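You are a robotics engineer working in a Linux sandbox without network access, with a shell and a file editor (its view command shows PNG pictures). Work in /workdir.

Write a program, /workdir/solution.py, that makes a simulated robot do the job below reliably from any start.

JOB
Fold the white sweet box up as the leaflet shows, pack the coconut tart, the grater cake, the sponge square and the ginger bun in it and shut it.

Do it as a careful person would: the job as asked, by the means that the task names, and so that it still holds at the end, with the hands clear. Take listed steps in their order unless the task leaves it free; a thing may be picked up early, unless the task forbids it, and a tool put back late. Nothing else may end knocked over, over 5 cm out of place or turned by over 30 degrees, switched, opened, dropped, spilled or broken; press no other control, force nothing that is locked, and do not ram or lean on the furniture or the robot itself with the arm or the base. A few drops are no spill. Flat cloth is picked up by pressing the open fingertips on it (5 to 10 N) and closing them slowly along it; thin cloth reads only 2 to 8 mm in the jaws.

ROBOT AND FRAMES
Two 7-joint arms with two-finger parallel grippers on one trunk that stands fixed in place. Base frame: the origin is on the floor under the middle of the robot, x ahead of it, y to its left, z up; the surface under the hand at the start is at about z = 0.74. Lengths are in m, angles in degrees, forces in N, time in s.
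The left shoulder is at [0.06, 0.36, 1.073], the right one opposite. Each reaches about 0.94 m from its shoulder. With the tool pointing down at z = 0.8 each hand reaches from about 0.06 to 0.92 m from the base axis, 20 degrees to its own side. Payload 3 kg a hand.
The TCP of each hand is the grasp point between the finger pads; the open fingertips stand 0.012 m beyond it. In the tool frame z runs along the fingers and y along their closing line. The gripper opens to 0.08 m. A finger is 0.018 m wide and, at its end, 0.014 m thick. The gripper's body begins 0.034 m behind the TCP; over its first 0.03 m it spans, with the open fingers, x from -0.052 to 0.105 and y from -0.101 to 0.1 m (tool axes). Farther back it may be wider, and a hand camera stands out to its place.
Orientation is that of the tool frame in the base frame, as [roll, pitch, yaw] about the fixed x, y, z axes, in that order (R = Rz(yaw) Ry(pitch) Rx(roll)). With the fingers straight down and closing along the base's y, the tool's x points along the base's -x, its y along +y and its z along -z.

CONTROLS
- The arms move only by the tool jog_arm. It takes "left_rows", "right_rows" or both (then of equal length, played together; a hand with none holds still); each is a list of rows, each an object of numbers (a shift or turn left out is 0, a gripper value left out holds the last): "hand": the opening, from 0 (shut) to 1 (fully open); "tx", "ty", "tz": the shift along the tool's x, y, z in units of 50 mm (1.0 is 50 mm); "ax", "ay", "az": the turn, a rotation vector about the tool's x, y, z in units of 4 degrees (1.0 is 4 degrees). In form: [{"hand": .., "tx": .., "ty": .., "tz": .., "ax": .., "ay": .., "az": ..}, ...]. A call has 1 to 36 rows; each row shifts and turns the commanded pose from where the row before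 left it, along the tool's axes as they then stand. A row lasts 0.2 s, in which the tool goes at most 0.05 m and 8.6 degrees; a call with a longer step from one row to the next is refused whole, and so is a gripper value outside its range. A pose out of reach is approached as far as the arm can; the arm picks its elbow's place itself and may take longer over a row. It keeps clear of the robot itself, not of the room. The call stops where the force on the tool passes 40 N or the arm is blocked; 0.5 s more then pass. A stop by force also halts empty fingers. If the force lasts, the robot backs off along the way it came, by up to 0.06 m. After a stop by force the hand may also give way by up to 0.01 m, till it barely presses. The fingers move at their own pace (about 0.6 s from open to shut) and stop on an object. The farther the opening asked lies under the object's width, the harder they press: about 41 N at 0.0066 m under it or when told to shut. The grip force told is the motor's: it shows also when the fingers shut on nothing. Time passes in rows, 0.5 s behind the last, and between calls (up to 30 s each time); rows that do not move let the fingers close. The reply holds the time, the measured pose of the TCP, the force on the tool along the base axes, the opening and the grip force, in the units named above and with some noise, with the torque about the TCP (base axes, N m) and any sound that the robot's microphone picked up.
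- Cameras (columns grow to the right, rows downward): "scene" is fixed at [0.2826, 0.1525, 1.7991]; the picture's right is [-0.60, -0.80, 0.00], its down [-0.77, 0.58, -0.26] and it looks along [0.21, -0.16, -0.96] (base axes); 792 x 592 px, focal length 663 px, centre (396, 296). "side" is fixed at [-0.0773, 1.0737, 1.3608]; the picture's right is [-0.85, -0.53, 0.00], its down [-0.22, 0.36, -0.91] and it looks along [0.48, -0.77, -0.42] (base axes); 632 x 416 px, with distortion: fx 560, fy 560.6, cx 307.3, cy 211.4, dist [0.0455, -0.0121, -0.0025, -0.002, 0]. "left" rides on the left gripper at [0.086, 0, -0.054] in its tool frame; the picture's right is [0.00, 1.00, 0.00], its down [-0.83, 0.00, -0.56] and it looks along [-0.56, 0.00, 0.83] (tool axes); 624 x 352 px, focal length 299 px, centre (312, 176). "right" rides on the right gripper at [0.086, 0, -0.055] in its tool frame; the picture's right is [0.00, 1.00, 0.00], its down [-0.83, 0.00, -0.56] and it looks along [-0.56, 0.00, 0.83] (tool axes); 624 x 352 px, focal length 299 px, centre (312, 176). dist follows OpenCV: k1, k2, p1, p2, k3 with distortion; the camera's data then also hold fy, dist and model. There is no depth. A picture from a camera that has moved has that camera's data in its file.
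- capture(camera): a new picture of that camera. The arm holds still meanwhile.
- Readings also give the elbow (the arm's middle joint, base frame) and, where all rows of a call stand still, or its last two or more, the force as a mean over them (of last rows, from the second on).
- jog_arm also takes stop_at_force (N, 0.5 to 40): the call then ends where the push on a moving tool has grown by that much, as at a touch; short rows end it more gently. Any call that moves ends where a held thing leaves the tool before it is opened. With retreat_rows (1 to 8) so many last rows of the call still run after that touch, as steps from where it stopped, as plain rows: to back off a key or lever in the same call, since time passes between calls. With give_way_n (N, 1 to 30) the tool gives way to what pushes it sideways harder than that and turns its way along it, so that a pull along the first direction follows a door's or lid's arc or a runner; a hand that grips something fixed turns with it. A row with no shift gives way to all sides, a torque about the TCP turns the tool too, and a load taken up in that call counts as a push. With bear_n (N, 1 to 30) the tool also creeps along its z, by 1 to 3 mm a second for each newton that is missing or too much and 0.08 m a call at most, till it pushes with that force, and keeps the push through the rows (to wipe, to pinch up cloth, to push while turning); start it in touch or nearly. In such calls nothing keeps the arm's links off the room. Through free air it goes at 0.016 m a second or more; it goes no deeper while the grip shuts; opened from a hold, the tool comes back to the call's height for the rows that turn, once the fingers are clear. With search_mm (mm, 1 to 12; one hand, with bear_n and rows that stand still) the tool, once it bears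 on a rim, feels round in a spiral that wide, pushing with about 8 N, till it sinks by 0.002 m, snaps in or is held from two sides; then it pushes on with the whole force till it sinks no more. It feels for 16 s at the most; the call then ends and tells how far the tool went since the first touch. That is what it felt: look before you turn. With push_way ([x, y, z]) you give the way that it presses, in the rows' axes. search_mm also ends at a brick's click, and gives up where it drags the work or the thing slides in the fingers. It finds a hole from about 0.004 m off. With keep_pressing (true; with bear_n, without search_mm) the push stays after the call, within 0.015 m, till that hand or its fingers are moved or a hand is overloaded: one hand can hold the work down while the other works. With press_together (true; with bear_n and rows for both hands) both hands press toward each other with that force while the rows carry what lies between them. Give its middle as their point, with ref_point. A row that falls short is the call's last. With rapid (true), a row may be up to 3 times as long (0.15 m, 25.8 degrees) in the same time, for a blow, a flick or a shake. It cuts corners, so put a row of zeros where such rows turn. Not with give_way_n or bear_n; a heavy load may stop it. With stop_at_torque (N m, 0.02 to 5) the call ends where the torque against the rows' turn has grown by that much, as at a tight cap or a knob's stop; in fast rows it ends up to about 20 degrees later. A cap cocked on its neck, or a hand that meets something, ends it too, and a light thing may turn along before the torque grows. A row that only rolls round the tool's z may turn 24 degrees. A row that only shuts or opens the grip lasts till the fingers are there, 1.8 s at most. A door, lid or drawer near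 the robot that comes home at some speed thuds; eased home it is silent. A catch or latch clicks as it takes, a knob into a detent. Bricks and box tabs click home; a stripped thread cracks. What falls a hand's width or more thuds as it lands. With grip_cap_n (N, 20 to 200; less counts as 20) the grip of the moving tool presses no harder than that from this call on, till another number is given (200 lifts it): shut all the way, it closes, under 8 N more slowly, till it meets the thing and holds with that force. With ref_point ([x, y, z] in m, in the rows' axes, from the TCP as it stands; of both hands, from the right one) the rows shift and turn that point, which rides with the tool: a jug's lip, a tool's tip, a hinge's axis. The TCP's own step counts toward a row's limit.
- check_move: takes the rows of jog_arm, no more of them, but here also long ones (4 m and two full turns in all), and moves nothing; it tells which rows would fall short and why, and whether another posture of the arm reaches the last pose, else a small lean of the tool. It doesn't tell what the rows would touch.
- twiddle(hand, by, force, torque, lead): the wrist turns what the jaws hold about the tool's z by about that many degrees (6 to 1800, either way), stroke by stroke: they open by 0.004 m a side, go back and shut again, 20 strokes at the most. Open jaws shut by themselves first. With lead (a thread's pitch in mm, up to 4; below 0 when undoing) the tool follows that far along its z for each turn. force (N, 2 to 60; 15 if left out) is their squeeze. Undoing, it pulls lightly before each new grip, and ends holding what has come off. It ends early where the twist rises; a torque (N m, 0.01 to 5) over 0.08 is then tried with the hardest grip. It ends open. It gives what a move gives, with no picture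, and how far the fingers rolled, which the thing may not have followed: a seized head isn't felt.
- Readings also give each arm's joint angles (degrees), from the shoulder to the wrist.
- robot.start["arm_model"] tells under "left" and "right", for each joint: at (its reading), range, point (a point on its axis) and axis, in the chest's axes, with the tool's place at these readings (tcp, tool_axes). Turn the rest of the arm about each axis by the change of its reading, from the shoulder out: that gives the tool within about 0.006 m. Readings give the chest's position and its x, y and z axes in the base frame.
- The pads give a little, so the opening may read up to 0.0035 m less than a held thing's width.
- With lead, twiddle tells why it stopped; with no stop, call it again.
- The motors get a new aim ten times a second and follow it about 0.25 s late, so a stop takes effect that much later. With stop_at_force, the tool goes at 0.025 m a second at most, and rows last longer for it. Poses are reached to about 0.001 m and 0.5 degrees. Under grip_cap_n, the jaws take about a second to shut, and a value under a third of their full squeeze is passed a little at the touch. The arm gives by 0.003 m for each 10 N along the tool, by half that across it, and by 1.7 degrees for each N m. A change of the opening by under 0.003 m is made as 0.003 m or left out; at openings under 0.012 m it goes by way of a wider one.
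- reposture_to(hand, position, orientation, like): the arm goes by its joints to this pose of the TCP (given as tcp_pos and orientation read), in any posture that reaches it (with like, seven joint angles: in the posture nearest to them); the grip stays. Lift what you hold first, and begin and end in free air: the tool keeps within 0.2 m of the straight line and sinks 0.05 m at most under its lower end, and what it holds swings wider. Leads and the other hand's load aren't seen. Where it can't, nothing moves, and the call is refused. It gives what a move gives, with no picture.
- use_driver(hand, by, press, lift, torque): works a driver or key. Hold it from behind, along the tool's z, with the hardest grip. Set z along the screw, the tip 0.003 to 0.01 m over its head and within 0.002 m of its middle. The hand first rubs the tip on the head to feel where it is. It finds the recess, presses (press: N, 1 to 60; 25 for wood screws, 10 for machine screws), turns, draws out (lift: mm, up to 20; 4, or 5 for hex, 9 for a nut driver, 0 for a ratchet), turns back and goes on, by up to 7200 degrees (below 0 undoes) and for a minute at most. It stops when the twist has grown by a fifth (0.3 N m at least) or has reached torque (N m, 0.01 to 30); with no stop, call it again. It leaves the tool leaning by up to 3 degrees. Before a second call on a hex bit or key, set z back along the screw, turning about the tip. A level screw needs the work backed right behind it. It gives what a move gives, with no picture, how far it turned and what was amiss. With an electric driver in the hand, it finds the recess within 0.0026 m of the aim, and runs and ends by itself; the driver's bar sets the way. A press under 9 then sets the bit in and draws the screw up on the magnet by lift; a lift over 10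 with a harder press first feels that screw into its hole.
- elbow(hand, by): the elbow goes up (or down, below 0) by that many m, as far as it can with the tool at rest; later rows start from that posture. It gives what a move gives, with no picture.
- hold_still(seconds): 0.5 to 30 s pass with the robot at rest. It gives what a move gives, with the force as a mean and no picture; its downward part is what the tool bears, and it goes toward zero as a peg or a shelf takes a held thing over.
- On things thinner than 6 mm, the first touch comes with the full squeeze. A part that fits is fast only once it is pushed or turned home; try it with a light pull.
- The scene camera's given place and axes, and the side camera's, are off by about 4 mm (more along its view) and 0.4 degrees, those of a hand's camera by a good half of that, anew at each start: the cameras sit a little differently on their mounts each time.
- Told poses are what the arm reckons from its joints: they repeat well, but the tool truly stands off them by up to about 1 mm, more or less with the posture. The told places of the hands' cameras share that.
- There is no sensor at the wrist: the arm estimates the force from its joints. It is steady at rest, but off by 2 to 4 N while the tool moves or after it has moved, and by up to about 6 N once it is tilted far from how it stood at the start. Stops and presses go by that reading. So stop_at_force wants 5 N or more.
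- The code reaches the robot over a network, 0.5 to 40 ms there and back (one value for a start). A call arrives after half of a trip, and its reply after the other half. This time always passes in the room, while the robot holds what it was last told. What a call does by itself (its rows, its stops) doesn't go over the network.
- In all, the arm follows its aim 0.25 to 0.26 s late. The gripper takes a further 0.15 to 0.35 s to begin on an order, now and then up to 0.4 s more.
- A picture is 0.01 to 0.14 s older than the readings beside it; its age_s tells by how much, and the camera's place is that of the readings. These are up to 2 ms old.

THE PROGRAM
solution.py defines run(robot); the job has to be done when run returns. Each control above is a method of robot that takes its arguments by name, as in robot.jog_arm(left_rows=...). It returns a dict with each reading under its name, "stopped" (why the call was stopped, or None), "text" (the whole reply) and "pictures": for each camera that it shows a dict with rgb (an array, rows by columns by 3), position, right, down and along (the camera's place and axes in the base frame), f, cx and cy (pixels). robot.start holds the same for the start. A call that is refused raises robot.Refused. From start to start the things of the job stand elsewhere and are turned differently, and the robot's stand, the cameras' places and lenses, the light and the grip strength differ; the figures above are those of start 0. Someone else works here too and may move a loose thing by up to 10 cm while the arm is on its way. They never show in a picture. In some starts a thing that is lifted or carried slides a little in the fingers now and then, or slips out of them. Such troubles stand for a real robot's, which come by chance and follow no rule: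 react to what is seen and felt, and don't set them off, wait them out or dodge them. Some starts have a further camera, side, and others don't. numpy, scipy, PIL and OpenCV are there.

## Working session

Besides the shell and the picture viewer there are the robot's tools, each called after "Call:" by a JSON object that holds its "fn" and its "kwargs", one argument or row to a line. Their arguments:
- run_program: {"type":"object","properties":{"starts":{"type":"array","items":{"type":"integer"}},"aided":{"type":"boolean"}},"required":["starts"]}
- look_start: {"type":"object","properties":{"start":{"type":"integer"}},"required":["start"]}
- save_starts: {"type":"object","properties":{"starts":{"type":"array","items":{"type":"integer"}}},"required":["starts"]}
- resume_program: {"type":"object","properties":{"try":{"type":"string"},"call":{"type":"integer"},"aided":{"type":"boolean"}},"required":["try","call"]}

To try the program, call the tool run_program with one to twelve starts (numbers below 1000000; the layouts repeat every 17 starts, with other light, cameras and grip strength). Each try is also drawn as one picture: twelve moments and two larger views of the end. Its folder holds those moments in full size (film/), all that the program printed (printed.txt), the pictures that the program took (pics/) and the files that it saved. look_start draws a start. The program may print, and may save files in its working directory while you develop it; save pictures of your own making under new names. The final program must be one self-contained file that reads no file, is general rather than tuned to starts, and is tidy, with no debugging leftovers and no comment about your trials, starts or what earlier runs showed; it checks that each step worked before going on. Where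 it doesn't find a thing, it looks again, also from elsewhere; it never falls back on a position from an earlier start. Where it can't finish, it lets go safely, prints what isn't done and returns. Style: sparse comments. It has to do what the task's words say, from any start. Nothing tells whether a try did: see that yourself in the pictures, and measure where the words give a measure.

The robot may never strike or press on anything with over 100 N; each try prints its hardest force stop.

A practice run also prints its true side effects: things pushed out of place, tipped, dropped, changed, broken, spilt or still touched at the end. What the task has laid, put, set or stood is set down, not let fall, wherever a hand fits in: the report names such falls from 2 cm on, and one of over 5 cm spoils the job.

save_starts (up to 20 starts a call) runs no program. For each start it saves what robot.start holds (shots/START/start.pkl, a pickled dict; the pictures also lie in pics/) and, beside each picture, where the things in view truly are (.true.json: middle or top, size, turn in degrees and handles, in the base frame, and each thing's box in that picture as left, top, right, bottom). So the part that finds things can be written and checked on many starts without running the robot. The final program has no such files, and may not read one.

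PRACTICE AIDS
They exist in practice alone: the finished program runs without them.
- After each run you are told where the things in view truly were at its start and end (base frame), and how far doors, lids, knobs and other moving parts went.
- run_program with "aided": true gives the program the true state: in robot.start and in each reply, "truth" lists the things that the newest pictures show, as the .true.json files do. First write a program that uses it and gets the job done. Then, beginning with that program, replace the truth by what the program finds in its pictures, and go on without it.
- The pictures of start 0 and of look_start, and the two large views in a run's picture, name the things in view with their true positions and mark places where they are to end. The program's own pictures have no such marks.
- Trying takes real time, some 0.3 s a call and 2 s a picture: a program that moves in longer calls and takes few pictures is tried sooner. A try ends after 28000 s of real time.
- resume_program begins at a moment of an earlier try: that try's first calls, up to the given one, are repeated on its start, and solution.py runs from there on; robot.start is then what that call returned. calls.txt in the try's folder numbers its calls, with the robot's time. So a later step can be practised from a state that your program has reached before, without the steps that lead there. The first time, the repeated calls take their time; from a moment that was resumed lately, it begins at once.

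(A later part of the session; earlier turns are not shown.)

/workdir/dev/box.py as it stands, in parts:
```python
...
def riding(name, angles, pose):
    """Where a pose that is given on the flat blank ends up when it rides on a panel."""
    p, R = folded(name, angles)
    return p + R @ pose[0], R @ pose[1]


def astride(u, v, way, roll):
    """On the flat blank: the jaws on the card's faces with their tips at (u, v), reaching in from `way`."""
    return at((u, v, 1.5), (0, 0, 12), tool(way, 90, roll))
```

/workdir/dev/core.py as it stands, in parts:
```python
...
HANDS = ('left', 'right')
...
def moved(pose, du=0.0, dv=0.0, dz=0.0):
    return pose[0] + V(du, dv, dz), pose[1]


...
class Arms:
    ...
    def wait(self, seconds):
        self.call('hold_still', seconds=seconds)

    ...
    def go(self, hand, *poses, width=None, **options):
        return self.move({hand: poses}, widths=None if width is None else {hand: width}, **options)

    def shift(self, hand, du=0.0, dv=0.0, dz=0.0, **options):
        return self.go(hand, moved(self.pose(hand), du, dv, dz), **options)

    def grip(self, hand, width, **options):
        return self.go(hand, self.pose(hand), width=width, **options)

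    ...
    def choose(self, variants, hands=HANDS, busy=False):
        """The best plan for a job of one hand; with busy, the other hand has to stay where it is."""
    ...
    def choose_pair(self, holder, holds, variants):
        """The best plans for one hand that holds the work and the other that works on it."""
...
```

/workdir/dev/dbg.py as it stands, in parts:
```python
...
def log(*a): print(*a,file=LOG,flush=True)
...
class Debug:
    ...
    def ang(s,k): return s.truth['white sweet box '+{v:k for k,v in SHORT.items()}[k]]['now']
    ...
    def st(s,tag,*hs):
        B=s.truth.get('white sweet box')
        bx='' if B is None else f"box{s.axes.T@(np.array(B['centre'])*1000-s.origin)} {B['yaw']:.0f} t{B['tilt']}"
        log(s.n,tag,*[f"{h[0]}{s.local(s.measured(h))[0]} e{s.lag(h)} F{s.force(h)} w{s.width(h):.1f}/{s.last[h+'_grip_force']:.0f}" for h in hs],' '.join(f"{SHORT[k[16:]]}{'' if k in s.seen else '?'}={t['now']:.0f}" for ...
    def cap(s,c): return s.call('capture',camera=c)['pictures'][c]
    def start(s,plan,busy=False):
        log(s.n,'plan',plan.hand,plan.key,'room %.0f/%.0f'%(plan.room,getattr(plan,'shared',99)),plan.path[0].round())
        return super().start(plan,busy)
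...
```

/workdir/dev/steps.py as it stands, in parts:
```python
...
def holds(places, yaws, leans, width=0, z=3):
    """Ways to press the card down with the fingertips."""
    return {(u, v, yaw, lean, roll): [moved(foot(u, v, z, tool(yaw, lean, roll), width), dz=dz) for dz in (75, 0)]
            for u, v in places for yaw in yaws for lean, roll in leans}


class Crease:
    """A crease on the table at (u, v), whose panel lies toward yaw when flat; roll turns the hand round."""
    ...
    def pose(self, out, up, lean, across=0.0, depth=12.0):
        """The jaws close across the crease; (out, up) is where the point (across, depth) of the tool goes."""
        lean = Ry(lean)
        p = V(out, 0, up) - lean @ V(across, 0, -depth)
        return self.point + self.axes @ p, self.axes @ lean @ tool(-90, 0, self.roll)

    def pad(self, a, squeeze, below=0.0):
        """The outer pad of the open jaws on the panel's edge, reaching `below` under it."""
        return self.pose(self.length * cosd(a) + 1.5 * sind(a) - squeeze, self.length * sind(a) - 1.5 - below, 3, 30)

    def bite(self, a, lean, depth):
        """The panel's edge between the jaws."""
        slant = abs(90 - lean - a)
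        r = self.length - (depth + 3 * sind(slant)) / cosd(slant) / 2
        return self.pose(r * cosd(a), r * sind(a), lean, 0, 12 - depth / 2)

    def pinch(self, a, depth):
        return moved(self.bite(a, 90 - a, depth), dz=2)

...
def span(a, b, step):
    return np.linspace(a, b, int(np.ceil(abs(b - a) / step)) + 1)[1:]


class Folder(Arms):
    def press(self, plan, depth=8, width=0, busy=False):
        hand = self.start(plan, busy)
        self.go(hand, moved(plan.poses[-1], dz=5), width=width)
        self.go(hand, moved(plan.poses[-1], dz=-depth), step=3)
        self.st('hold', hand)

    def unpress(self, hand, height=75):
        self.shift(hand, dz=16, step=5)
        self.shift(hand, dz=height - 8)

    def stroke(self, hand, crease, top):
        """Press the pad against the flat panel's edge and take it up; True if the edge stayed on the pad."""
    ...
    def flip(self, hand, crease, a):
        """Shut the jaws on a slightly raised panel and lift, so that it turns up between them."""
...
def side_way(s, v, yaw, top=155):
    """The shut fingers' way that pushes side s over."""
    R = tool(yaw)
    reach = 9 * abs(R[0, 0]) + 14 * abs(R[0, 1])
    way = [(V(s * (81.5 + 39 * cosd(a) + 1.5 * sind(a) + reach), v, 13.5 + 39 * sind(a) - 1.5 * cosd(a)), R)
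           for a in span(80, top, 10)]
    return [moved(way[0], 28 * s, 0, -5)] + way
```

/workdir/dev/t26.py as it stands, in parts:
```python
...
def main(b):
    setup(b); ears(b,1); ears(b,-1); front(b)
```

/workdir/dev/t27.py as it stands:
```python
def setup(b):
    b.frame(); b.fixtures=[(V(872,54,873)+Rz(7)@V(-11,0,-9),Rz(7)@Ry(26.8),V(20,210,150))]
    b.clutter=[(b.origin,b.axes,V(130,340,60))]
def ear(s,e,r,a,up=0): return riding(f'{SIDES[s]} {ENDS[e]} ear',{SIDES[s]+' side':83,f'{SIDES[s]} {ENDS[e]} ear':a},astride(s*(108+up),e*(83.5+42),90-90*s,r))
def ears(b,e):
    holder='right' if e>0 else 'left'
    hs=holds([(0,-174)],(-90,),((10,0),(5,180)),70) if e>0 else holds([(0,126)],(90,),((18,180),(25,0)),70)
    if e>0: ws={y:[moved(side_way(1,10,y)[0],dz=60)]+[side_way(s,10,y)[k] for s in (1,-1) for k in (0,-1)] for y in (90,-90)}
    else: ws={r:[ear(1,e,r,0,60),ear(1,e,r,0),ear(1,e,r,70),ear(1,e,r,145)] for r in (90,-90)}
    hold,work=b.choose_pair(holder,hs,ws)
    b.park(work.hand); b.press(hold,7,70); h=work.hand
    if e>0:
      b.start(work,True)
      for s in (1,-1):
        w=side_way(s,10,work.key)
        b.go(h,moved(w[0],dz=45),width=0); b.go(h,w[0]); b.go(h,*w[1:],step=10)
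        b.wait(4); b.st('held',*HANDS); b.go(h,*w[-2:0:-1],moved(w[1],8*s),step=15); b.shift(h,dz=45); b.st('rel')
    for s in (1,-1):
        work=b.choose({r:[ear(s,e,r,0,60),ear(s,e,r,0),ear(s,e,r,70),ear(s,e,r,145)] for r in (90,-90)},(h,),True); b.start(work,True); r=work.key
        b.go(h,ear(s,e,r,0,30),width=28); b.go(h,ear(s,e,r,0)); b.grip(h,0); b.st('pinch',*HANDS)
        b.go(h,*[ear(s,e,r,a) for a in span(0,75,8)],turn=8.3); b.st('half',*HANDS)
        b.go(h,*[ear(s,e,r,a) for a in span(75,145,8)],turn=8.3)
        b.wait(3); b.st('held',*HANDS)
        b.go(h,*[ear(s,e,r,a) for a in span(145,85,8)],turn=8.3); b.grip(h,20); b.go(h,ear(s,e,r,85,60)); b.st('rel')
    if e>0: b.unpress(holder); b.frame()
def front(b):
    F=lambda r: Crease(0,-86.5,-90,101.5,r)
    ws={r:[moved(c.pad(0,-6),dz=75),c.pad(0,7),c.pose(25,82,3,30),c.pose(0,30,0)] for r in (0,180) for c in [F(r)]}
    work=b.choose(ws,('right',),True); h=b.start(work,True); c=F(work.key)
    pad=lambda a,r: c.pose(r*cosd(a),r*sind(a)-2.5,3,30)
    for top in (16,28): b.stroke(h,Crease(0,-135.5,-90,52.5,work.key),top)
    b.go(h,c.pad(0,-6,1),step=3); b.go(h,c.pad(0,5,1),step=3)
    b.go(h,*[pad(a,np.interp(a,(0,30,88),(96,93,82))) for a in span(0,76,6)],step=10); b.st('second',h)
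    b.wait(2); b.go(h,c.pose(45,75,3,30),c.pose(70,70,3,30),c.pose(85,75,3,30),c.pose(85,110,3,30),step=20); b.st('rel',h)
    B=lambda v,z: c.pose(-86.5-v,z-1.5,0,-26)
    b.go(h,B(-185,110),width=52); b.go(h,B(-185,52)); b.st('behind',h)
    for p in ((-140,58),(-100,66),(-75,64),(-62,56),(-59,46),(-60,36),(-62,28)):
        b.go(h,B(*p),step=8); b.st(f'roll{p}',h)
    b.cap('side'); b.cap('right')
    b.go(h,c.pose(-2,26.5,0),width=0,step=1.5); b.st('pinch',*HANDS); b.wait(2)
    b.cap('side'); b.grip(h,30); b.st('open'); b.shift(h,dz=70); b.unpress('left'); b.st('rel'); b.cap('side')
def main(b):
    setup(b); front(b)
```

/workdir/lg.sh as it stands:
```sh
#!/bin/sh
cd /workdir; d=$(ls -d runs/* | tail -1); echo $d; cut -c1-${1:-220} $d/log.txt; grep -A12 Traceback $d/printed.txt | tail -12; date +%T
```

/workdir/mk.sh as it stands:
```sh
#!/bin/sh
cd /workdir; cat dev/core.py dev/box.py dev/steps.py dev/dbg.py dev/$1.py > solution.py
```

```bash
cd /workdir && python - <<'E'
s=open('dev/t27.py').read()
i=s.index("def front"); 
s=s[:i]+'''def front(b):
    hs=holds([(0,126)],(90,),((18,180),(25,0)),70)
    a=b.ang('WT')+b.ang('IW')
    def carry(r,f,t): return moved(riding('inner',{'front':f,'top':t},astride(0,-177,-90,r-90)),dz=1)
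    ws={r:[moved(c.bite(a,22,11),dz=75),c.bite(a,22,11),carry(r,0,68),carry(r,88,35),F.pose(0,30,0)] for r in (0,180) for c,F in [(Crease(0,-135.5,-90,52.5,r),Crease(0,-86.5,-90,101.5,r))]}
    hold,work=b.choose_pair('left',hs,ws); r=work.key
    b.press(hold,7,70); h=b.start(work,True); c=Crease(0,-135.5,-90,52.5,r)
    log(c.pinch(68,11),carry(r,0,68))
    b.flip(h,c,a)
    for k in (.25,.5,.75,1):
        b.go(h,*[carry(r,88*q,68-33*q) for q in (k-.17,k-.08,k)],step=8,turn=5); b.st('carry',h)
    b.wait(3); b.go(h,*[carry(r,f,35) for f in span(88,52,8)],step=10); b.grip(h,30); b.shift(h,dz=30); b.st('rel',h)
    c=Crease(0,-86.5,-90,101.5,r)
    B=lambda v,z: c.pose(-86.5-v,z-1.5,0,-26)
    b.go(h,B(-165,110),width=52); b.go(h,B(-165,62)); b.st('behind',h)
    for p in ((-100,66),(-75,64),(-62,56),(-59,46),(-60,36),(-62,28)):
        b.go(h,B(*p),step=8); b.st(f'roll{p}',h)
    b.cap('side'); b.cap('right')
    b.go(h,c.pose(-2,26.5,0),width=0,step=1.5); b.st('pinch',*HANDS); b.wait(2)
    b.cap('side'); b.grip(h,30); b.st('open'); b.shift(h,dz=70); b.unpress('left'); b.st('rel'); b.cap('side')
def main(b):
    setup(b); front(b)
'''
open('dev/t28.py','w').write(s)
E
./mk.sh t28
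```

```text
(no output)
```

Call:
{"fn": "resume_program", "kwargs": {
  "try": "045_start3",
  "call": 160,
  "aided": true
}}

```text
start 3: the program ran to its end; ended at 307 s after 12 calls; force stops 1, the hardest at 48 N; side effects: sweet box inner is still touched; sweet box back is still touched; picture: runs/046_start3/film.png
truly, at the start (base frame, m): white sweet box middle [0.5, 0.208, 0.741], turned -7.0 degrees; coconut tart middle [0.635, -0.133, 0.762], turned 162.0 degrees; white sweet box inside top [0.501, 0.21, 0.743], turned -7.0 degrees; grater cake middle [0.609, -0.211, 0.762], turned 166.0 degrees; sponge square middle [0.583, -0.288, 0.762], turned 157.0 degrees; ginger bun middle [0.557, -0.366, 0.762], turned 162.0 degrees; cooling board middle [0.596, -0.249, 0.746], turned 162.0 degrees; white sweet box right side middle [0.606, 0.195, 0.741], turned to 0.0 degrees (shut 90.0, open 0.0); white sweet box right back ear middle [0.62, 0.304, 0.741], turned to 0.0 degrees (shut 90.0, open 0.0); white sweet box right front ear middle [0.592, 0.083, 0.741], turned to -0.0 degrees (shut 90.0, open 0.0); leaflet middle [0.872, 0.054, 0.873], turned -83.0 degrees; white sweet box back wall middle [0.514, 0.318, 0.741], turned to -0.0 degrees (shut 90.0, open 0.0); white sweet box front wall middle [0.486, 0.098, 0.741], turned to -0.0 degrees (shut 90.0, open 0.0); white sweet box wall top middle [0.483, 0.07, 0.741], turned to -0.0 degrees (shut 90.0, open 0.0); white sweet box right lid wing middle [0.623, 0.415, 0.741], turned to 0.0 degrees (shut 90.0, open 0.0); white sweet box inner wall middle [0.48, 0.043, 0.741], turned to 0.0 degrees (shut 90.0, open 0.0)
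truly, at the end (base frame, m): white sweet box middle [0.503, 0.212, 0.748], turned 1.0 degrees; coconut tart middle [0.635, -0.133, 0.762], turned 162.0 degrees; white sweet box inside top [0.503, 0.214, 0.749], turned 1.0 degrees; grater cake middle [0.609, -0.211, 0.762], turned 166.0 degrees; sponge square middle [0.583, -0.288, 0.762], turned 157.0 degrees; ginger bun middle [0.557, -0.366, 0.762], turned 162.0 degrees; white sweet box inner wall middle [0.505, 0.063, 0.778], turned to 4.6 degrees (shut 90.0, open 0.0); white sweet box back wall middle [0.501, 0.323, 0.747], turned to 0.4 degrees (shut 90.0, open 0.0); white sweet box wall top middle [0.506, 0.075, 0.754], turned to 58.0 degrees (shut 90.0, open 0.0); white sweet box right back ear middle [0.557, 0.301, 0.779], turned to 82.2 degrees (shut 90.0, open 0.0); white sweet box front wall middle [0.506, 0.101, 0.75], turned to 1.6 degrees (shut 90.0, open 0.0); white sweet box left back ear middle [0.442, 0.298, 0.771], turned to 82.5 degrees (shut 90.0, open 0.0); white sweet box lid middle [0.498, 0.429, 0.749], turned to 1.4 degrees (shut 90.0, open 0.0); white sweet box left front ear middle [0.448, 0.124, 0.773], turned to 82.2 degrees (shut 90.0, open 0.0); white sweet box right front ear middle [0.559, 0.126, 0.781], turned to 81.9 degrees (shut 90.0, open 0.0); white sweet box right lid wing middle [0.594, 0.435, 0.756], turned to 0.7 degrees (shut 90.0, open 0.0)
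truly, parts that move: white sweet box right side turns from 90 (shut) to 0 (open) degrees: 0 at the start, 0 to 83 on the way, 83 at the end; white sweet box right back ear turns from 90 (shut) to 0 (open) degrees: 0 at the start, 0 to 82.3 on the way, 82.2 at the end; white sweet box right front ear turns from 90 (shut) to 0 (open) degrees: -0 at the start, -0 to 82.1 on the way, 81.9 at the end; white sweet box back wall turns from 90 (shut) to 0 (open) degrees: -0 at the start, -0.1 to 5.3 on the way, 0.4 at the end; white sweet box front wall turns from 90 (shut) to 0 (open) degrees: -0 at the start, -0.2 to 14.4 on the way, 1.6 at the end; white sweet box wall top turns from 90 (shut) to 0 (open) degrees: -0 at the start, -0.1 to 88.5 on the way, 58 at the end; white sweet box right lid wing turns from 90 (shut) to 0 (open) degrees: 0 at the start, 0 to 0.8 on the way, 0.7 at the end; white sweet box inner wall turns from 90 (shut) to 0 (open) degrees: 0 at the start, -0.6 to 11.7 on the way, 4.6 at the end
```

```bash
cd /workdir && ./lg.sh 200
```

```text
runs/046_start3
0 plan left (0, 126, 90, 18, 180) room 47/6 [-71.  32.  63. 144. -24.  28. -85.]
1 repost left 287.2 [  16.9   -4.7  -18.9  142.9   22.8   46.4 -114.6] [  22.1   -4.9  -24.1  143.    22.2   46.2 -114.1]
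6 hold l[ -0.1 129.2  16.6] e[-0.1 -0.5  6.4] F[-2.8 -1.4 21.6] w70.0/0 LB=82 RB=82 RF=82 LF=82 WT=46 RS?=83 LS?=83 box[0. 0. 2.] -6 t0
6 plan right 180 room 49/6 [ 42.  22.   3. 128.  46.  18.   8.]
(array([   0. , -155.5,   53.1]), array([[-1. , -0. , -0. ],
       [-0. ,  0.9,  0.4],
       [-0. ,  0.4, -0.9]])) (array([   0. , -155.5,   52.1]), array([[ 1. ,  0. , -0. ],
       [ 0. , -0.9,  0.4],
       [-0. , -0.4, -0.9]]))
10 shut r[  -0.1 -165.9   44.5] e[-0.1  4.1  4. ] F[0.1 8.4 6.7] w4.3/45 LB=82 RB=82 RF=82 LF=82 IW=8 WT=46 RS?=83 LS?=83 box[0. 0. 2.] -6 t0
11 flip r[  -0.  -156.8   51.7] e[-0.  -1.3 -0.4] F[ 3.   0.2 -1.6] w2.0/44 LB=82 RB=82 RF=82 LF=82 FW=2 IW=5 WT=60 RS?=83 LS?=83 box[0. 0. 1.] -6 t0
12 jog_arm TEXT [] STOP stopped in row 17 (left hand): the force on the tool passed its limit at 48 N (the readings are from after the stop); the commanded pose is now the measured one
TROUBLE stopped in row 17 (left hand): the force on the tool passed its limit at 48 N (the readings are from after the stop); the commanded pose is now the measured one
12 halt l[ -3.6 133.1  24. ] e[-3.6  3.4 13.8] F[-5.7 -0.1 11.6] w69.0/0 r[  18.2 -155.9   59.3] e[0. 0. 0.] F[7.7 8.7 0.3] w20.5/44 LB=82 RB=82 RF=82 LF=82 FW=2 IW=5 WT=58 RS?=83 LS?=83 box[4.8 2.5 8
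07:20:30
```

```bash
cd /workdir && sed -i 's/astride(0,-177,-90,r-90)/astride(0,-177,-90,r+90)/; s/carry(r,88,35)/carry(r,78,32)/; s/88\*q,68-33\*q/78*q,68-36*q/; s/carry(r,f,35) for f in span(88,52,8)/carry(r,f,32) for f in span(78,46,8)/; s/hs=holds(\[(0,126)\],(90,),((18,180),(25,0)),70)\n    a=/X/; /log(c.pinch/d' dev/t28.py && ./mk.sh t28
```

```text
(no output)
```

Call:
{"fn": "resume_program", "kwargs": {
  "try": "045_start3",
  "call": 160,
  "aided": true
}}

```text
start 3: the program ran to its end; ended at 321 s after 24 calls; force stops 1, the hardest at 43 N; side effects: sweet box inner is still touched; sweet box back is still touched; picture: runs/047_start3/film.png
truly, at the start (base frame, m): white sweet box middle [0.5, 0.208, 0.741], turned -7.0 degrees; coconut tart middle [0.635, -0.133, 0.762], turned 162.0 degrees; white sweet box inside top [0.501, 0.21, 0.743], turned -7.0 degrees; grater cake middle [0.609, -0.211, 0.762], turned 166.0 degrees; sponge square middle [0.583, -0.288, 0.762], turned 157.0 degrees; ginger bun middle [0.557, -0.366, 0.762], turned 162.0 degrees; cooling board middle [0.596, -0.249, 0.746], turned 162.0 degrees; white sweet box right side middle [0.606, 0.195, 0.741], turned to 0.0 degrees (shut 90.0, open 0.0); white sweet box right back ear middle [0.62, 0.304, 0.741], turned to 0.0 degrees (shut 90.0, open 0.0); white sweet box right front ear middle [0.592, 0.083, 0.741], turned to -0.0 degrees (shut 90.0, open 0.0); leaflet middle [0.872, 0.054, 0.873], turned -83.0 degrees; white sweet box back wall middle [0.514, 0.318, 0.741], turned to -0.0 degrees (shut 90.0, open 0.0); white sweet box front wall middle [0.486, 0.098, 0.741], turned to -0.0 degrees (shut 90.0, open 0.0); white sweet box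 wall top middle [0.483, 0.07, 0.741], turned to -0.0 degrees (shut 90.0, open 0.0); white sweet box right lid wing middle [0.623, 0.415, 0.741], turned to 0.0 degrees (shut 90.0, open 0.0); white sweet box inner wall middle [0.48, 0.043, 0.741], turned to 0.0 degrees (shut 90.0, open 0.0)
truly, at the end (base frame, m): white sweet box middle [0.5, 0.214, 0.741], turned -6.0 degrees; coconut tart middle [0.635, -0.133, 0.762], turned 162.0 degrees; white sweet box inside top [0.5, 0.215, 0.743], turned -6.0 degrees; grater cake middle [0.609, -0.211, 0.762], turned 166.0 degrees; sponge square middle [0.583, -0.288, 0.762], turned 157.0 degrees; ginger bun middle [0.557, -0.366, 0.762], turned 162.0 degrees; white sweet box wall top middle [0.491, 0.132, 0.791], turned to 74.4 degrees (shut 90.0, open 0.0); white sweet box back wall middle [0.512, 0.324, 0.741], turned to -0.0 degrees (shut 90.0, open 0.0); white sweet box inner wall middle [0.494, 0.159, 0.793], turned to 12.9 degrees (shut 90.0, open 0.0); white sweet box front wall middle [0.491, 0.128, 0.766], turned to 90.9 degrees (shut 90.0, open 0.0); white sweet box right front ear middle [0.546, 0.131, 0.768], turned to 102.8 degrees (shut 90.0, open 0.0); white sweet box left front ear middle [0.438, 0.143, 0.768], turned to 101.5 degrees (shut 90.0, open 0.0); white sweet box right back ear middle [0.565, 0.294, 0.768], turned to 82.2 degrees (shut 90.0, open 0.0); white sweet box left back ear middle [0.454, 0.306, 0.768], turned to 82.5 degrees (shut 90.0, open 0.0); white sweet box lid middle [0.524, 0.43, 0.741], turned to 0.0 degrees (shut 90.0, open 0.0); white sweet box right side middle [0.583, 0.205, 0.766], turned to 86.4 degrees (shut 90.0, open 0.0)
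truly, parts that move: white sweet box right side turns from 90 (shut) to 0 (open) degrees: 0 at the start, 0 to 86.4 on the way, 86.4 at the end; white sweet box right back ear turns from 90 (shut) to 0 (open) degrees: 0 at the start, 0 to 82.2 on the way, 82.2 at the end; white sweet box right front ear turns from 90 (shut) to 0 (open) degrees: -0 at the start, -0 to 109.9 on the way, 102.8 at the end; white sweet box back wall turns from 90 (shut) to 0 (open) degrees: -0 at the start, -0.1 to 4.7 on the way, -0 at the end; white sweet box front wall turns from 90 (shut) to 0 (open) degrees: -0 at the start, -0.1 to 92 on the way, 90.9 at the end; white sweet box wall top turns from 90 (shut) to 0 (open) degrees: -0 at the start, -0 to 75.3 on the way, 74.4 at the end; white sweet box right lid wing turns from 90 (shut) to 0 (open) degrees: 0 at the start, 0 to 0.7 on the way, 0.7 at the end; white sweet box inner wall turns from 90 (shut) to 0 (open) degrees: 0 at the start, -2 to 17.5 on the way, 12.9 at the end
```

```bash
cd /workdir && ./lg.sh 200
```

```text
runs/047_start3
0 plan left (0, 126, 90, 18, 180) room 47/41 [ -59.   23.   54.  145.   -2.   26. -101.]
4 hold l[  0.3 129.6  16.7] e[ 0.3 -0.1  6.5] F[-4.  -0.8 23. ] w69.6/0 LB=82 RB=82 RF=82 LF=82 WT=46 RS?=83 LS?=83 box[0. 0. 2.] -6 t0
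4 plan right 180 room 49/41 [ 42.  22.   3. 128.  46.  18.   8.]
8 shut r[   0.4 -166.5   45. ] e[0.4 3.5 4.5] F[2.3 8.2 5.5] w4.0/44 LB=82 RB=82 RF=82 LF=82 IW=8 WT=46 RS?=83 LS?=83 box[-0.1  1.   2. ] -6 t0
9 flip r[   0.6 -156.1   51.6] e[ 0.6 -0.6 -0.5] F[ 2.2 -2.2 -1.3] w2.0/43 LB=82 RB=82 RF=82 LF=82 IW=5 WT=62 RS?=83 LS?=83 box[0. 0. 1.] -6 t0
10 carry r[   0.5 -144.9   70.9] e[ 0.5 -1.5 -0.4] F[ 2.8 -2.3 -0.6] w2.0/44 BW=3 LB=82 RB=82 RF=82 LF=82 FW=6 IW=4 WT=66 RS?=83 LS?=83 box[-0.1  1.   6. ] -6 t3
11 carry r[   0.8 -129.4   85.7] e[ 0.8 -3.8 -1.1] F[ 2.  -6.4  1.7] w2.3/44 BW=5 LB=82 RB=82 RF=82 LF=82 FW=14 IW=2 WT=72 RS?=83 LS?=83 box[-0.1  1.   9. ] -6 t5
12 carry r[   0.8 -104.9   96.7] e[ 0.8 -1.6 -0.3] F[ 2.6 -3.1  0. ] w2.0/44 LB=82 RB=82 RF=82 LF=82 FW=50 WT=52 RS?=83 LS?=83 box[-0.1  1.   4. ] -6 t1
13 carry r[  0.9 -80.4 100.6] e[ 0.9 -2.  -0.1] F[ 2.9 -0.9  1.6] w2.0/44 LB=82 RB=82 RF=86 LF=86 FW=71 IW=-2 WT=42 RS?=83 LS?=83 box[-0.1  1.   3. ] -6 t1
17 rel r[  -0.5 -131.9  119.6] e[-0.5 -0.2 -0.5] F[ 2.2  2.1 -1.3] w30.0/0 LB=82 RB=82 RF=82 LF=82 FW=38 WT=37 RS?=83 LS?=83 box[-0.1  1.   1. ] -6 t0
19 behind r[  -0.2 -190.8   73.6] e[-0.2  0.2 -0.4] F[1.8 2.3 1. ] w52.1/0 LB=82 RB=82 RF=82 LF=82 FW=38 WT=37 RS?=83 LS?=83 box[-0.1  1.   1. ] -6 t0
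20 roll(-100, 66) r[   0.1 -126.8   77.9] e[ 0.1 -0.8 -0.1] F[ 1.4 -0.6  1. ] w51.8/0 LB=82 RB=82 RF=83 LF=83 FW=60 IW=5 WT=75 RS?=83 LS?=83 box[-0.1  1.   1. ] -6 t0
21 roll(-75, 64) r[   0.3 -101.9   75.4] e[ 0.3 -0.9 -0.6] F[ 2.7 -2.1  1.7] w51.8/0 LB=82 RB=82 RF=99 LF=98 FW=83 IW=5 WT=71 RS?=83 LS?=83 box[-0.1  1.   1. ] -6 t0
22 roll(-62, 56) r[  0.3 -89.4  69.5] e[ 0.3 -1.4  1.5] F[ 0.5 -7.   5.9] w51.2/0 LB=82 RB=82 RF=109 LF=108 FW=92 IW=10 WT=69 RS=84 LS?=83 box[-0.1  1.   1. ] -6 t0
23 roll(-59, 46) r[  1.2 -86.9  66.1] e[ 1.2 -1.9  8.1] F[ -2.5 -14.5  20.5] w50.5/0 LB=82 RB=82 RF=110 LF=108 FW=92 IW=18 WT=69 RS=85 LS?=83 box[-0.1  1.   1. ] -6 t0
24 jog_arm TEXT [] STOP stopped in row 2 (right hand): the force on the tool passed its limit at 43 N (the readings are from after the stop); the commanded pose is now the measured one
TROUBLE stopped in row 2 (right hand): the force on the tool passed its limit at 43 N (the readings are from after the stop); the commanded pose is now the measured one
24 halt l[  2.4 132.3  17.1] e[2.4 2.6 6.9] F[2.5 1.2 2.9] w70.0/0 r[  2.2 -84.5  65.5] e[0. 0. 0.] F[ 1.6 -0.7  4.6] w51.8/0 LB=82 RB=82 RF=103 LF=102 FW=91 IW=13 WT=74 RS=86 LS?=83 box[1.6 4.2 1. ] 
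07:21:38
```

```bash
cd /workdir && python - <<'E'
s=open('dev/t28.py').read()
s=s.replace("side_way(s,10,work.key)\n","side_way(s,10,work.key,174)\n")
s=s.replace("b.go(h,ear(s,e,r,0,30),width=28); b.go(h,ear(s,e,r,0))","b.go(h,ear(s,e,r,-10,30),width=36); b.go(h,ear(s,e,r,-10))").replace("span(0,75,8)","span(-10,75,8)")
s=s.replace("; b.st('pinch',*HANDS)\n        b.go","\n        b.go").replace("; b.st('half',*HANDS)","").replace("b.wait(3); b.st('held',*HANDS)","b.wait(3)").replace("b.wait(4); b.st('held',*HANDS)","b.wait(4); b.st('held',h)")
i=s.index("def front"); j=s.index("    b.flip(h,c,a)")
s=s[:i]+'''def front(b):
    def carry(r,f,t): return moved(riding('inner',{'front':f,'top':t},astride(0,-177,-90,r+90)),dz=1)
    ws={r:[moved(c.pad(0,-5),dz=75),c.pad(0,7),c.bite(25,22,11),carry(r,0,68),carry(r,78,32),F.pose(0,30,0)] for r in (0,180) for c,F in [(Crease(0,-135.5,-90,52.5,r),Crease(0,-86.5,-90,101.5,r))]}
    work=b.choose(ws,('right',),True); h=b.start(work,True); r=work.key; c=Crease(0,-135.5,-90,52.5,r)
    for k in range(3):
        b.stroke(h,c,60); a=b.ang('WT')+b.ang('IW')
        if a>18: break
    b.shift(h,dz=20)
'''+s[j:]
s=s.replace("((-100,66),(-75,64),(-62,56),(-59,46),(-60,36),(-62,28))","((-100,68),(-70,68),(-52,58),(-47,48),(-50,36),(-56,27))").replace("setup(b); front(b)","setup(b); ears(b,1); ears(b,-1); front(b)")
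open('dev/t29.py','w').write(s)
E
./mk.sh t29
```

```text
(no output)
```

Call:
{"fn": "resume_program", "kwargs": {
  "try": "037_start3",
  "call": 58,
  "aided": true
}}

```text
start 3: the program ran to its end; ended at 138 s after 15 calls; force stops 1, the hardest at 47 N; side effects: sweet box inner is still touched; sweet box left side is still touched; picture: runs/048_start3/film.png
truly, at the start (base frame, m): white sweet box middle [0.5, 0.208, 0.741], turned -7.0 degrees; coconut tart middle [0.635, -0.133, 0.762], turned 162.0 degrees; white sweet box inside top [0.501, 0.21, 0.743], turned -7.0 degrees; grater cake middle [0.609, -0.211, 0.762], turned 166.0 degrees; sponge square middle [0.583, -0.288, 0.762], turned 157.0 degrees; ginger bun middle [0.557, -0.366, 0.762], turned 162.0 degrees; cooling board middle [0.596, -0.249, 0.746], turned 162.0 degrees; white sweet box right side middle [0.606, 0.195, 0.741], turned to 0.0 degrees (shut 90.0, open 0.0); white sweet box right back ear middle [0.62, 0.304, 0.741], turned to 0.0 degrees (shut 90.0, open 0.0); white sweet box right front ear middle [0.592, 0.083, 0.741], turned to -0.0 degrees (shut 90.0, open 0.0); leaflet middle [0.872, 0.054, 0.873], turned -83.0 degrees; white sweet box back wall middle [0.514, 0.318, 0.741], turned to -0.0 degrees (shut 90.0, open 0.0); white sweet box front wall middle [0.486, 0.098, 0.741], turned to -0.0 degrees (shut 90.0, open 0.0); white sweet box wall top middle [0.483, 0.07, 0.741], turned to -0.0 degrees (shut 90.0, open 0.0); white sweet box right lid wing middle [0.623, 0.415, 0.741], turned to 0.0 degrees (shut 90.0, open 0.0); white sweet box inner wall middle [0.48, 0.043, 0.741], turned to 0.0 degrees (shut 90.0, open 0.0)
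truly, at the end (base frame, m): white sweet box middle [0.507, 0.208, 0.741], turned -7.0 degrees; coconut tart middle [0.635, -0.133, 0.762], turned 162.0 degrees; white sweet box inside top [0.507, 0.21, 0.743], turned -7.0 degrees; grater cake middle [0.609, -0.211, 0.762], turned 166.0 degrees; white sweet box inner wall middle [0.487, 0.043, 0.742], turned to 0.1 degrees (shut 90.0, open 0.0); white sweet box left side middle [0.444, 0.216, 0.758], turned to 138.6 degrees (shut 90.0, open 0.0); white sweet box wall top middle [0.49, 0.07, 0.742], turned to -0.2 degrees (shut 90.0, open 0.0); white sweet box front wall middle [0.494, 0.098, 0.742], turned to 0.0 degrees (shut 90.0, open 0.0); white sweet box left front ear middle [0.429, 0.104, 0.759], turned to -4.2 degrees (shut 90.0, open 0.0); white sweet box left back ear middle [0.456, 0.326, 0.759], turned to -4.2 degrees (shut 90.0, open 0.0); white sweet box right front ear middle [0.586, 0.087, 0.766], turned to -21.6 degrees (shut 90.0, open 0.0); white sweet box back wall middle [0.52, 0.319, 0.741], turned to 0.1 degrees (shut 90.0, open 0.0); white sweet box right side middle [0.589, 0.198, 0.766], turned to 87.8 degrees (shut 90.0, open 0.0); white sweet box right back ear middle [0.612, 0.305, 0.766], turned to -21.8 degrees (shut 90.0, open 0.0); white sweet box left lid wing middle [0.438, 0.438, 0.742], turned to 1.3 degrees (shut 90.0, open 0.0); white sweet box lid middle [0.533, 0.424, 0.742], turned to -0.1 degrees (shut 90.0, open 0.0)
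truly, parts that move: white sweet box right side turns from 90 (shut) to 0 (open) degrees: 0 at the start, 0 to 154.3 on the way, 87.8 at the end; white sweet box right back ear turns from 90 (shut) to 0 (open) degrees: 0 at the start, -47.3 to 0.6 on the way, -21.8 at the end; white sweet box right front ear turns from 90 (shut) to 0 (open) degrees: -0 at the start, -46.9 to -0 on the way, -21.6 at the end; white sweet box back wall turns from 90 (shut) to 0 (open) degrees: -0 at the start, -0 to 0.1 on the way, 0.1 at the end; white sweet box front wall turns from 90 (shut) to 0 (open) degrees: -0 at the start, -0 to 0.2 on the way, 0 at the end; white sweet box wall top turns from 90 (shut) to 0 (open) degrees: -0 at the start, -0.2 to -0 on the way, -0.2 at the end; white sweet box right lid wing turns from 90 (shut) to 0 (open) degrees: 0 at the start, 0 to 0.9 on the way, 0.8 at the end; white sweet box inner wall turns from 90 (shut) to 0 (open) degrees: 0 at the start, 0 to 0.1 on the way, 0.1 at the end
```

```bash
cd /workdir && ./lg.sh 190
```

```text
runs/048_start3
1 repost left 110.1 [-40.2  -5.    5.  124.9   0.7  55.1 -35.5] [-35.  -5.   0. 125.   0.  55. -35.]
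1 plan right (0, -174, -90, 5, 180) room 51/39 [ 20.  28.  22. 124. -14.  27. -32.]
5 hold r[  -0.1 -174.7   15.6] e[-0.1  0.3  6.9] F[-1.8 -3.6 17.1] w70.0/0 LS=71 RS=70 box[0. 0. 2.] -6 t0
5 plan left -90 room 39/39 [-21.  31.  36. 119. -29.  39. -61.]
10 held l[58.3 10.1 29.5] e[ 1.4  0.1 10.4] F[ 0.1  0.5 25.3] w0.0/34 LS=71 RS=154 RB=-47 RF=-47 box[0. 0. 1.] -6 t0
12 rel LS=70 RS=88 RB=-22 RF=-22 box[0. 0. 1.] -6 t0
15 jog_arm TEXT [] STOP stopped in row 12 (left hand): the force on the tool passed its limit at 47 N (the readings are from after the stop); the commanded pose is now the measured one
TROUBLE stopped in row 12 (left hand): the force on the tool passed its limit at 47 N (the readings are from after the stop); the commanded pose is now the measured one
15 halt l[-58.3  10.5  38.8] e[0. 0. 0.] F[ 2.9  1.4 10.5] w0.0/0 r[   2.4 -174.9   15.8] e[2.4 0.2 7.1] F[3.6 0.9 3. ] w70.0/0 LS=139 LB=-4 LF=-4 RS=88 RB=-22 RF=-22 box[10.   0.1  1. ] -7 
07:23:00
```

```bash
cd /workdir && python - <<'E'
s=open('dev/t29.py').read()
s=s.replace("side_way(s,10,work.key,174)","side_way(s,10,work.key,157)")
s=s.replace("def ears(b,e):\n","def ears(b,e):\n    top=145 if e>0 else 108\n").replace("ear(s,e,r,145)","ear(s,e,r,top)").replace("ear(1,e,r,145)","ear(1,e,r,top)").replace("span(75,145,8)","span(75,top,8)").replace("span(145,85,8)","span(top,top*.6,8)").replace("ear(s,e,r,85,60)","ear(s,e,r,top*.6,60)")
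s=s.replace("ear(s,e,r,-10,30)","ear(s,e,r,-5,30)").replace("ear(s,e,r,-10)","ear(s,e,r,-5)")
open('dev/t29.py','w').write(s)
E
./mk.sh t29
```

```text
(no output)
```

Call:
{"fn": "resume_program", "kwargs": {
  "try": "037_start3",
  "call": 58,
  "aided": true
}}

```text
start 3: the program ran to its end; ended at 230 s after 66 calls; force stops 0; side effects: sweet box back is still touched; picture: runs/049_start3/film.png
truly, at the start (base frame, m): white sweet box middle [0.5, 0.208, 0.741], turned -7.0 degrees; coconut tart middle [0.635, -0.133, 0.762], turned 162.0 degrees; white sweet box inside top [0.501, 0.21, 0.743], turned -7.0 degrees; grater cake middle [0.609, -0.211, 0.762], turned 166.0 degrees; sponge square middle [0.583, -0.288, 0.762], turned 157.0 degrees; ginger bun middle [0.557, -0.366, 0.762], turned 162.0 degrees; cooling board middle [0.596, -0.249, 0.746], turned 162.0 degrees; white sweet box right side middle [0.606, 0.195, 0.741], turned to 0.0 degrees (shut 90.0, open 0.0); white sweet box right back ear middle [0.62, 0.304, 0.741], turned to 0.0 degrees (shut 90.0, open 0.0); white sweet box right front ear middle [0.592, 0.083, 0.741], turned to -0.0 degrees (shut 90.0, open 0.0); leaflet middle [0.872, 0.054, 0.873], turned -83.0 degrees; white sweet box back wall middle [0.514, 0.318, 0.741], turned to -0.0 degrees (shut 90.0, open 0.0); white sweet box front wall middle [0.486, 0.098, 0.741], turned to -0.0 degrees (shut 90.0, open 0.0); white sweet box wall top middle [0.483, 0.07, 0.741], turned to -0.0 degrees (shut 90.0, open 0.0); white sweet box right lid wing middle [0.623, 0.415, 0.741], turned to 0.0 degrees (shut 90.0, open 0.0); white sweet box inner wall middle [0.48, 0.043, 0.741], turned to 0.0 degrees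 (shut 90.0, open 0.0)
truly, at the end (base frame, m): white sweet box middle [0.497, 0.211, 0.742], turned -6.0 degrees; coconut tart middle [0.635, -0.133, 0.762], turned 162.0 degrees; white sweet box inside top [0.498, 0.212, 0.743], turned -6.0 degrees; grater cake middle [0.609, -0.211, 0.762], turned 166.0 degrees; sponge square middle [0.583, -0.288, 0.762], turned 157.0 degrees; ginger bun middle [0.557, -0.366, 0.762], turned 162.0 degrees; white sweet box back wall middle [0.51, 0.321, 0.741], turned to -0.1 degrees (shut 90.0, open 0.0); white sweet box right back ear middle [0.564, 0.291, 0.769], turned to 82.2 degrees (shut 90.0, open 0.0); white sweet box left back ear middle [0.45, 0.303, 0.769], turned to 82.3 degrees (shut 90.0, open 0.0); white sweet box left front ear middle [0.428, 0.12, 0.769], turned to 60.6 degrees (shut 90.0, open 0.0); white sweet box lid middle [0.521, 0.426, 0.742], turned to 0.5 degrees (shut 90.0, open 0.0); white sweet box front wall middle [0.485, 0.1, 0.742], turned to 0.1 degrees (shut 90.0, open 0.0); white sweet box wall top middle [0.482, 0.072, 0.742], turned to -0.1 degrees (shut 90.0, open 0.0); white sweet box left side middle [0.413, 0.22, 0.766], turned to 82.7 degrees (shut 90.0, open 0.0); white sweet box right lid wing middle [0.617, 0.419, 0.742], turned to 0.8 degrees (shut 90.0, open 0.0); white sweet box left lid wing middle [0.426, 0.44, 0.742], turned to 1.2 degrees (shut 90.0, open 0.0)
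truly, parts that move: white sweet box right side turns from 90 (shut) to 0 (open) degrees: 0 at the start, 0 to 146.2 on the way, 83.5 at the end; white sweet box right back ear turns from 90 (shut) to 0 (open) degrees: 0 at the start, -22.2 to 144.9 on the way, 82.2 at the end; white sweet box right front ear turns from 90 (shut) to 0 (open) degrees: -0 at the start, -21.9 to 108.1 on the way, 60.3 at the end; white sweet box back wall turns from 90 (shut) to 0 (open) degrees: -0 at the start, -0.4 to 0.1 on the way, -0.1 at the end; white sweet box front wall turns from 90 (shut) to 0 (open) degrees: -0 at the start, -0.6 to 0.2 on the way, 0.1 at the end; white sweet box wall top turns from 90 (shut) to 0 (open) degrees: -0 at the start, -0.1 to 0.1 on the way, -0.1 at the end; white sweet box right lid wing turns from 90 (shut) to 0 (open) degrees: 0 at the start, 0 to 0.9 on the way, 0.8 at the end; white sweet box inner wall turns from 90 (shut) to 0 (open) degrees: 0 at the start, 0 to 0.5 on the way, 0 at the end
```

```bash
cd /workdir && ./lg.sh 190 | grep -v -e plan -e repost
```

```text
runs/049_start3
5 hold r[   0.6 -175.1   15.6] e[ 0.6 -0.   6.9] F[-1.5 -4.5 17. ] w70.0/0 LS=71 RS=70 box[0. 0. 2.] -6 t0
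10 held l[61.5 10.2 35.7] e[1.3 0.2 5.6] F[ 4.6  1.9 12. ] w0.0/34 LS=70 RS=146 RB=-22 RF=-22 box[0. 0. 1.] -6 t0
12 rel LS=70 RS=84 RB=-7 RF=-7 box[0. 0. 2.] -6 t0
16 held l[-60.1  10.9  34.3] e[0.1 0.9 4.2] F[-3.5  1.5 14.9] w0.0/34 LS=148 LB=-28 LF=-27 RS=84 RB=-7 RF=-7 box[2.  0.2 1. ] -7 t0
18 rel LS=85 LB=-10 LF=-10 RS=84 RB=-7 RF=-7 box[2.  0.2 2. ] -6 t0
28 rel LS?=85 LB=-10 LF=-10 RS=83 RB=82 RF=-7 box[0.9 1.1 2. ] -6 t0
40 rel LS=83 LB=82 LF=-10 RS?=83 RB=82 RF=-7 box[-0.1  1.   2. ] -6 t0
46 hold l[  0.  129.4  16.8] e[ 0.  -0.3  6.6] F[-2.5 -2.8 22. ] w70.0/0 LS=83 LB=82 LF?=-10 RS=83 RB=82 RF?=-7 box[0. 0. 1.] -6 t0
56 rel LS?=83 LB=82 LF?=-10 RS=84 RB=82 RF=60 box[1.  0.1 2. ] -6 t0
66 rel LS=83 LB=82 LF=61 RS?=84 RB=82 RF?=60 box[-0.1  1.   2. ] -6 t0
TROUBLE no posture reaches the work
66 halt l[  0.8 130.2  16.5] e[0.8 0.5 6.3] F[ 0.8 -0.6 21.5] w70.0/0 r[ -55.8 -100.7  104.4] e[-0.5  0.4  0.4] F[ 2.   0.4 -2.5] w20.5/0 LS=83 LB=82 LF=61 RS?=84 RB=82 RF?=60 box[-0.1  1.  
07:25:13
```

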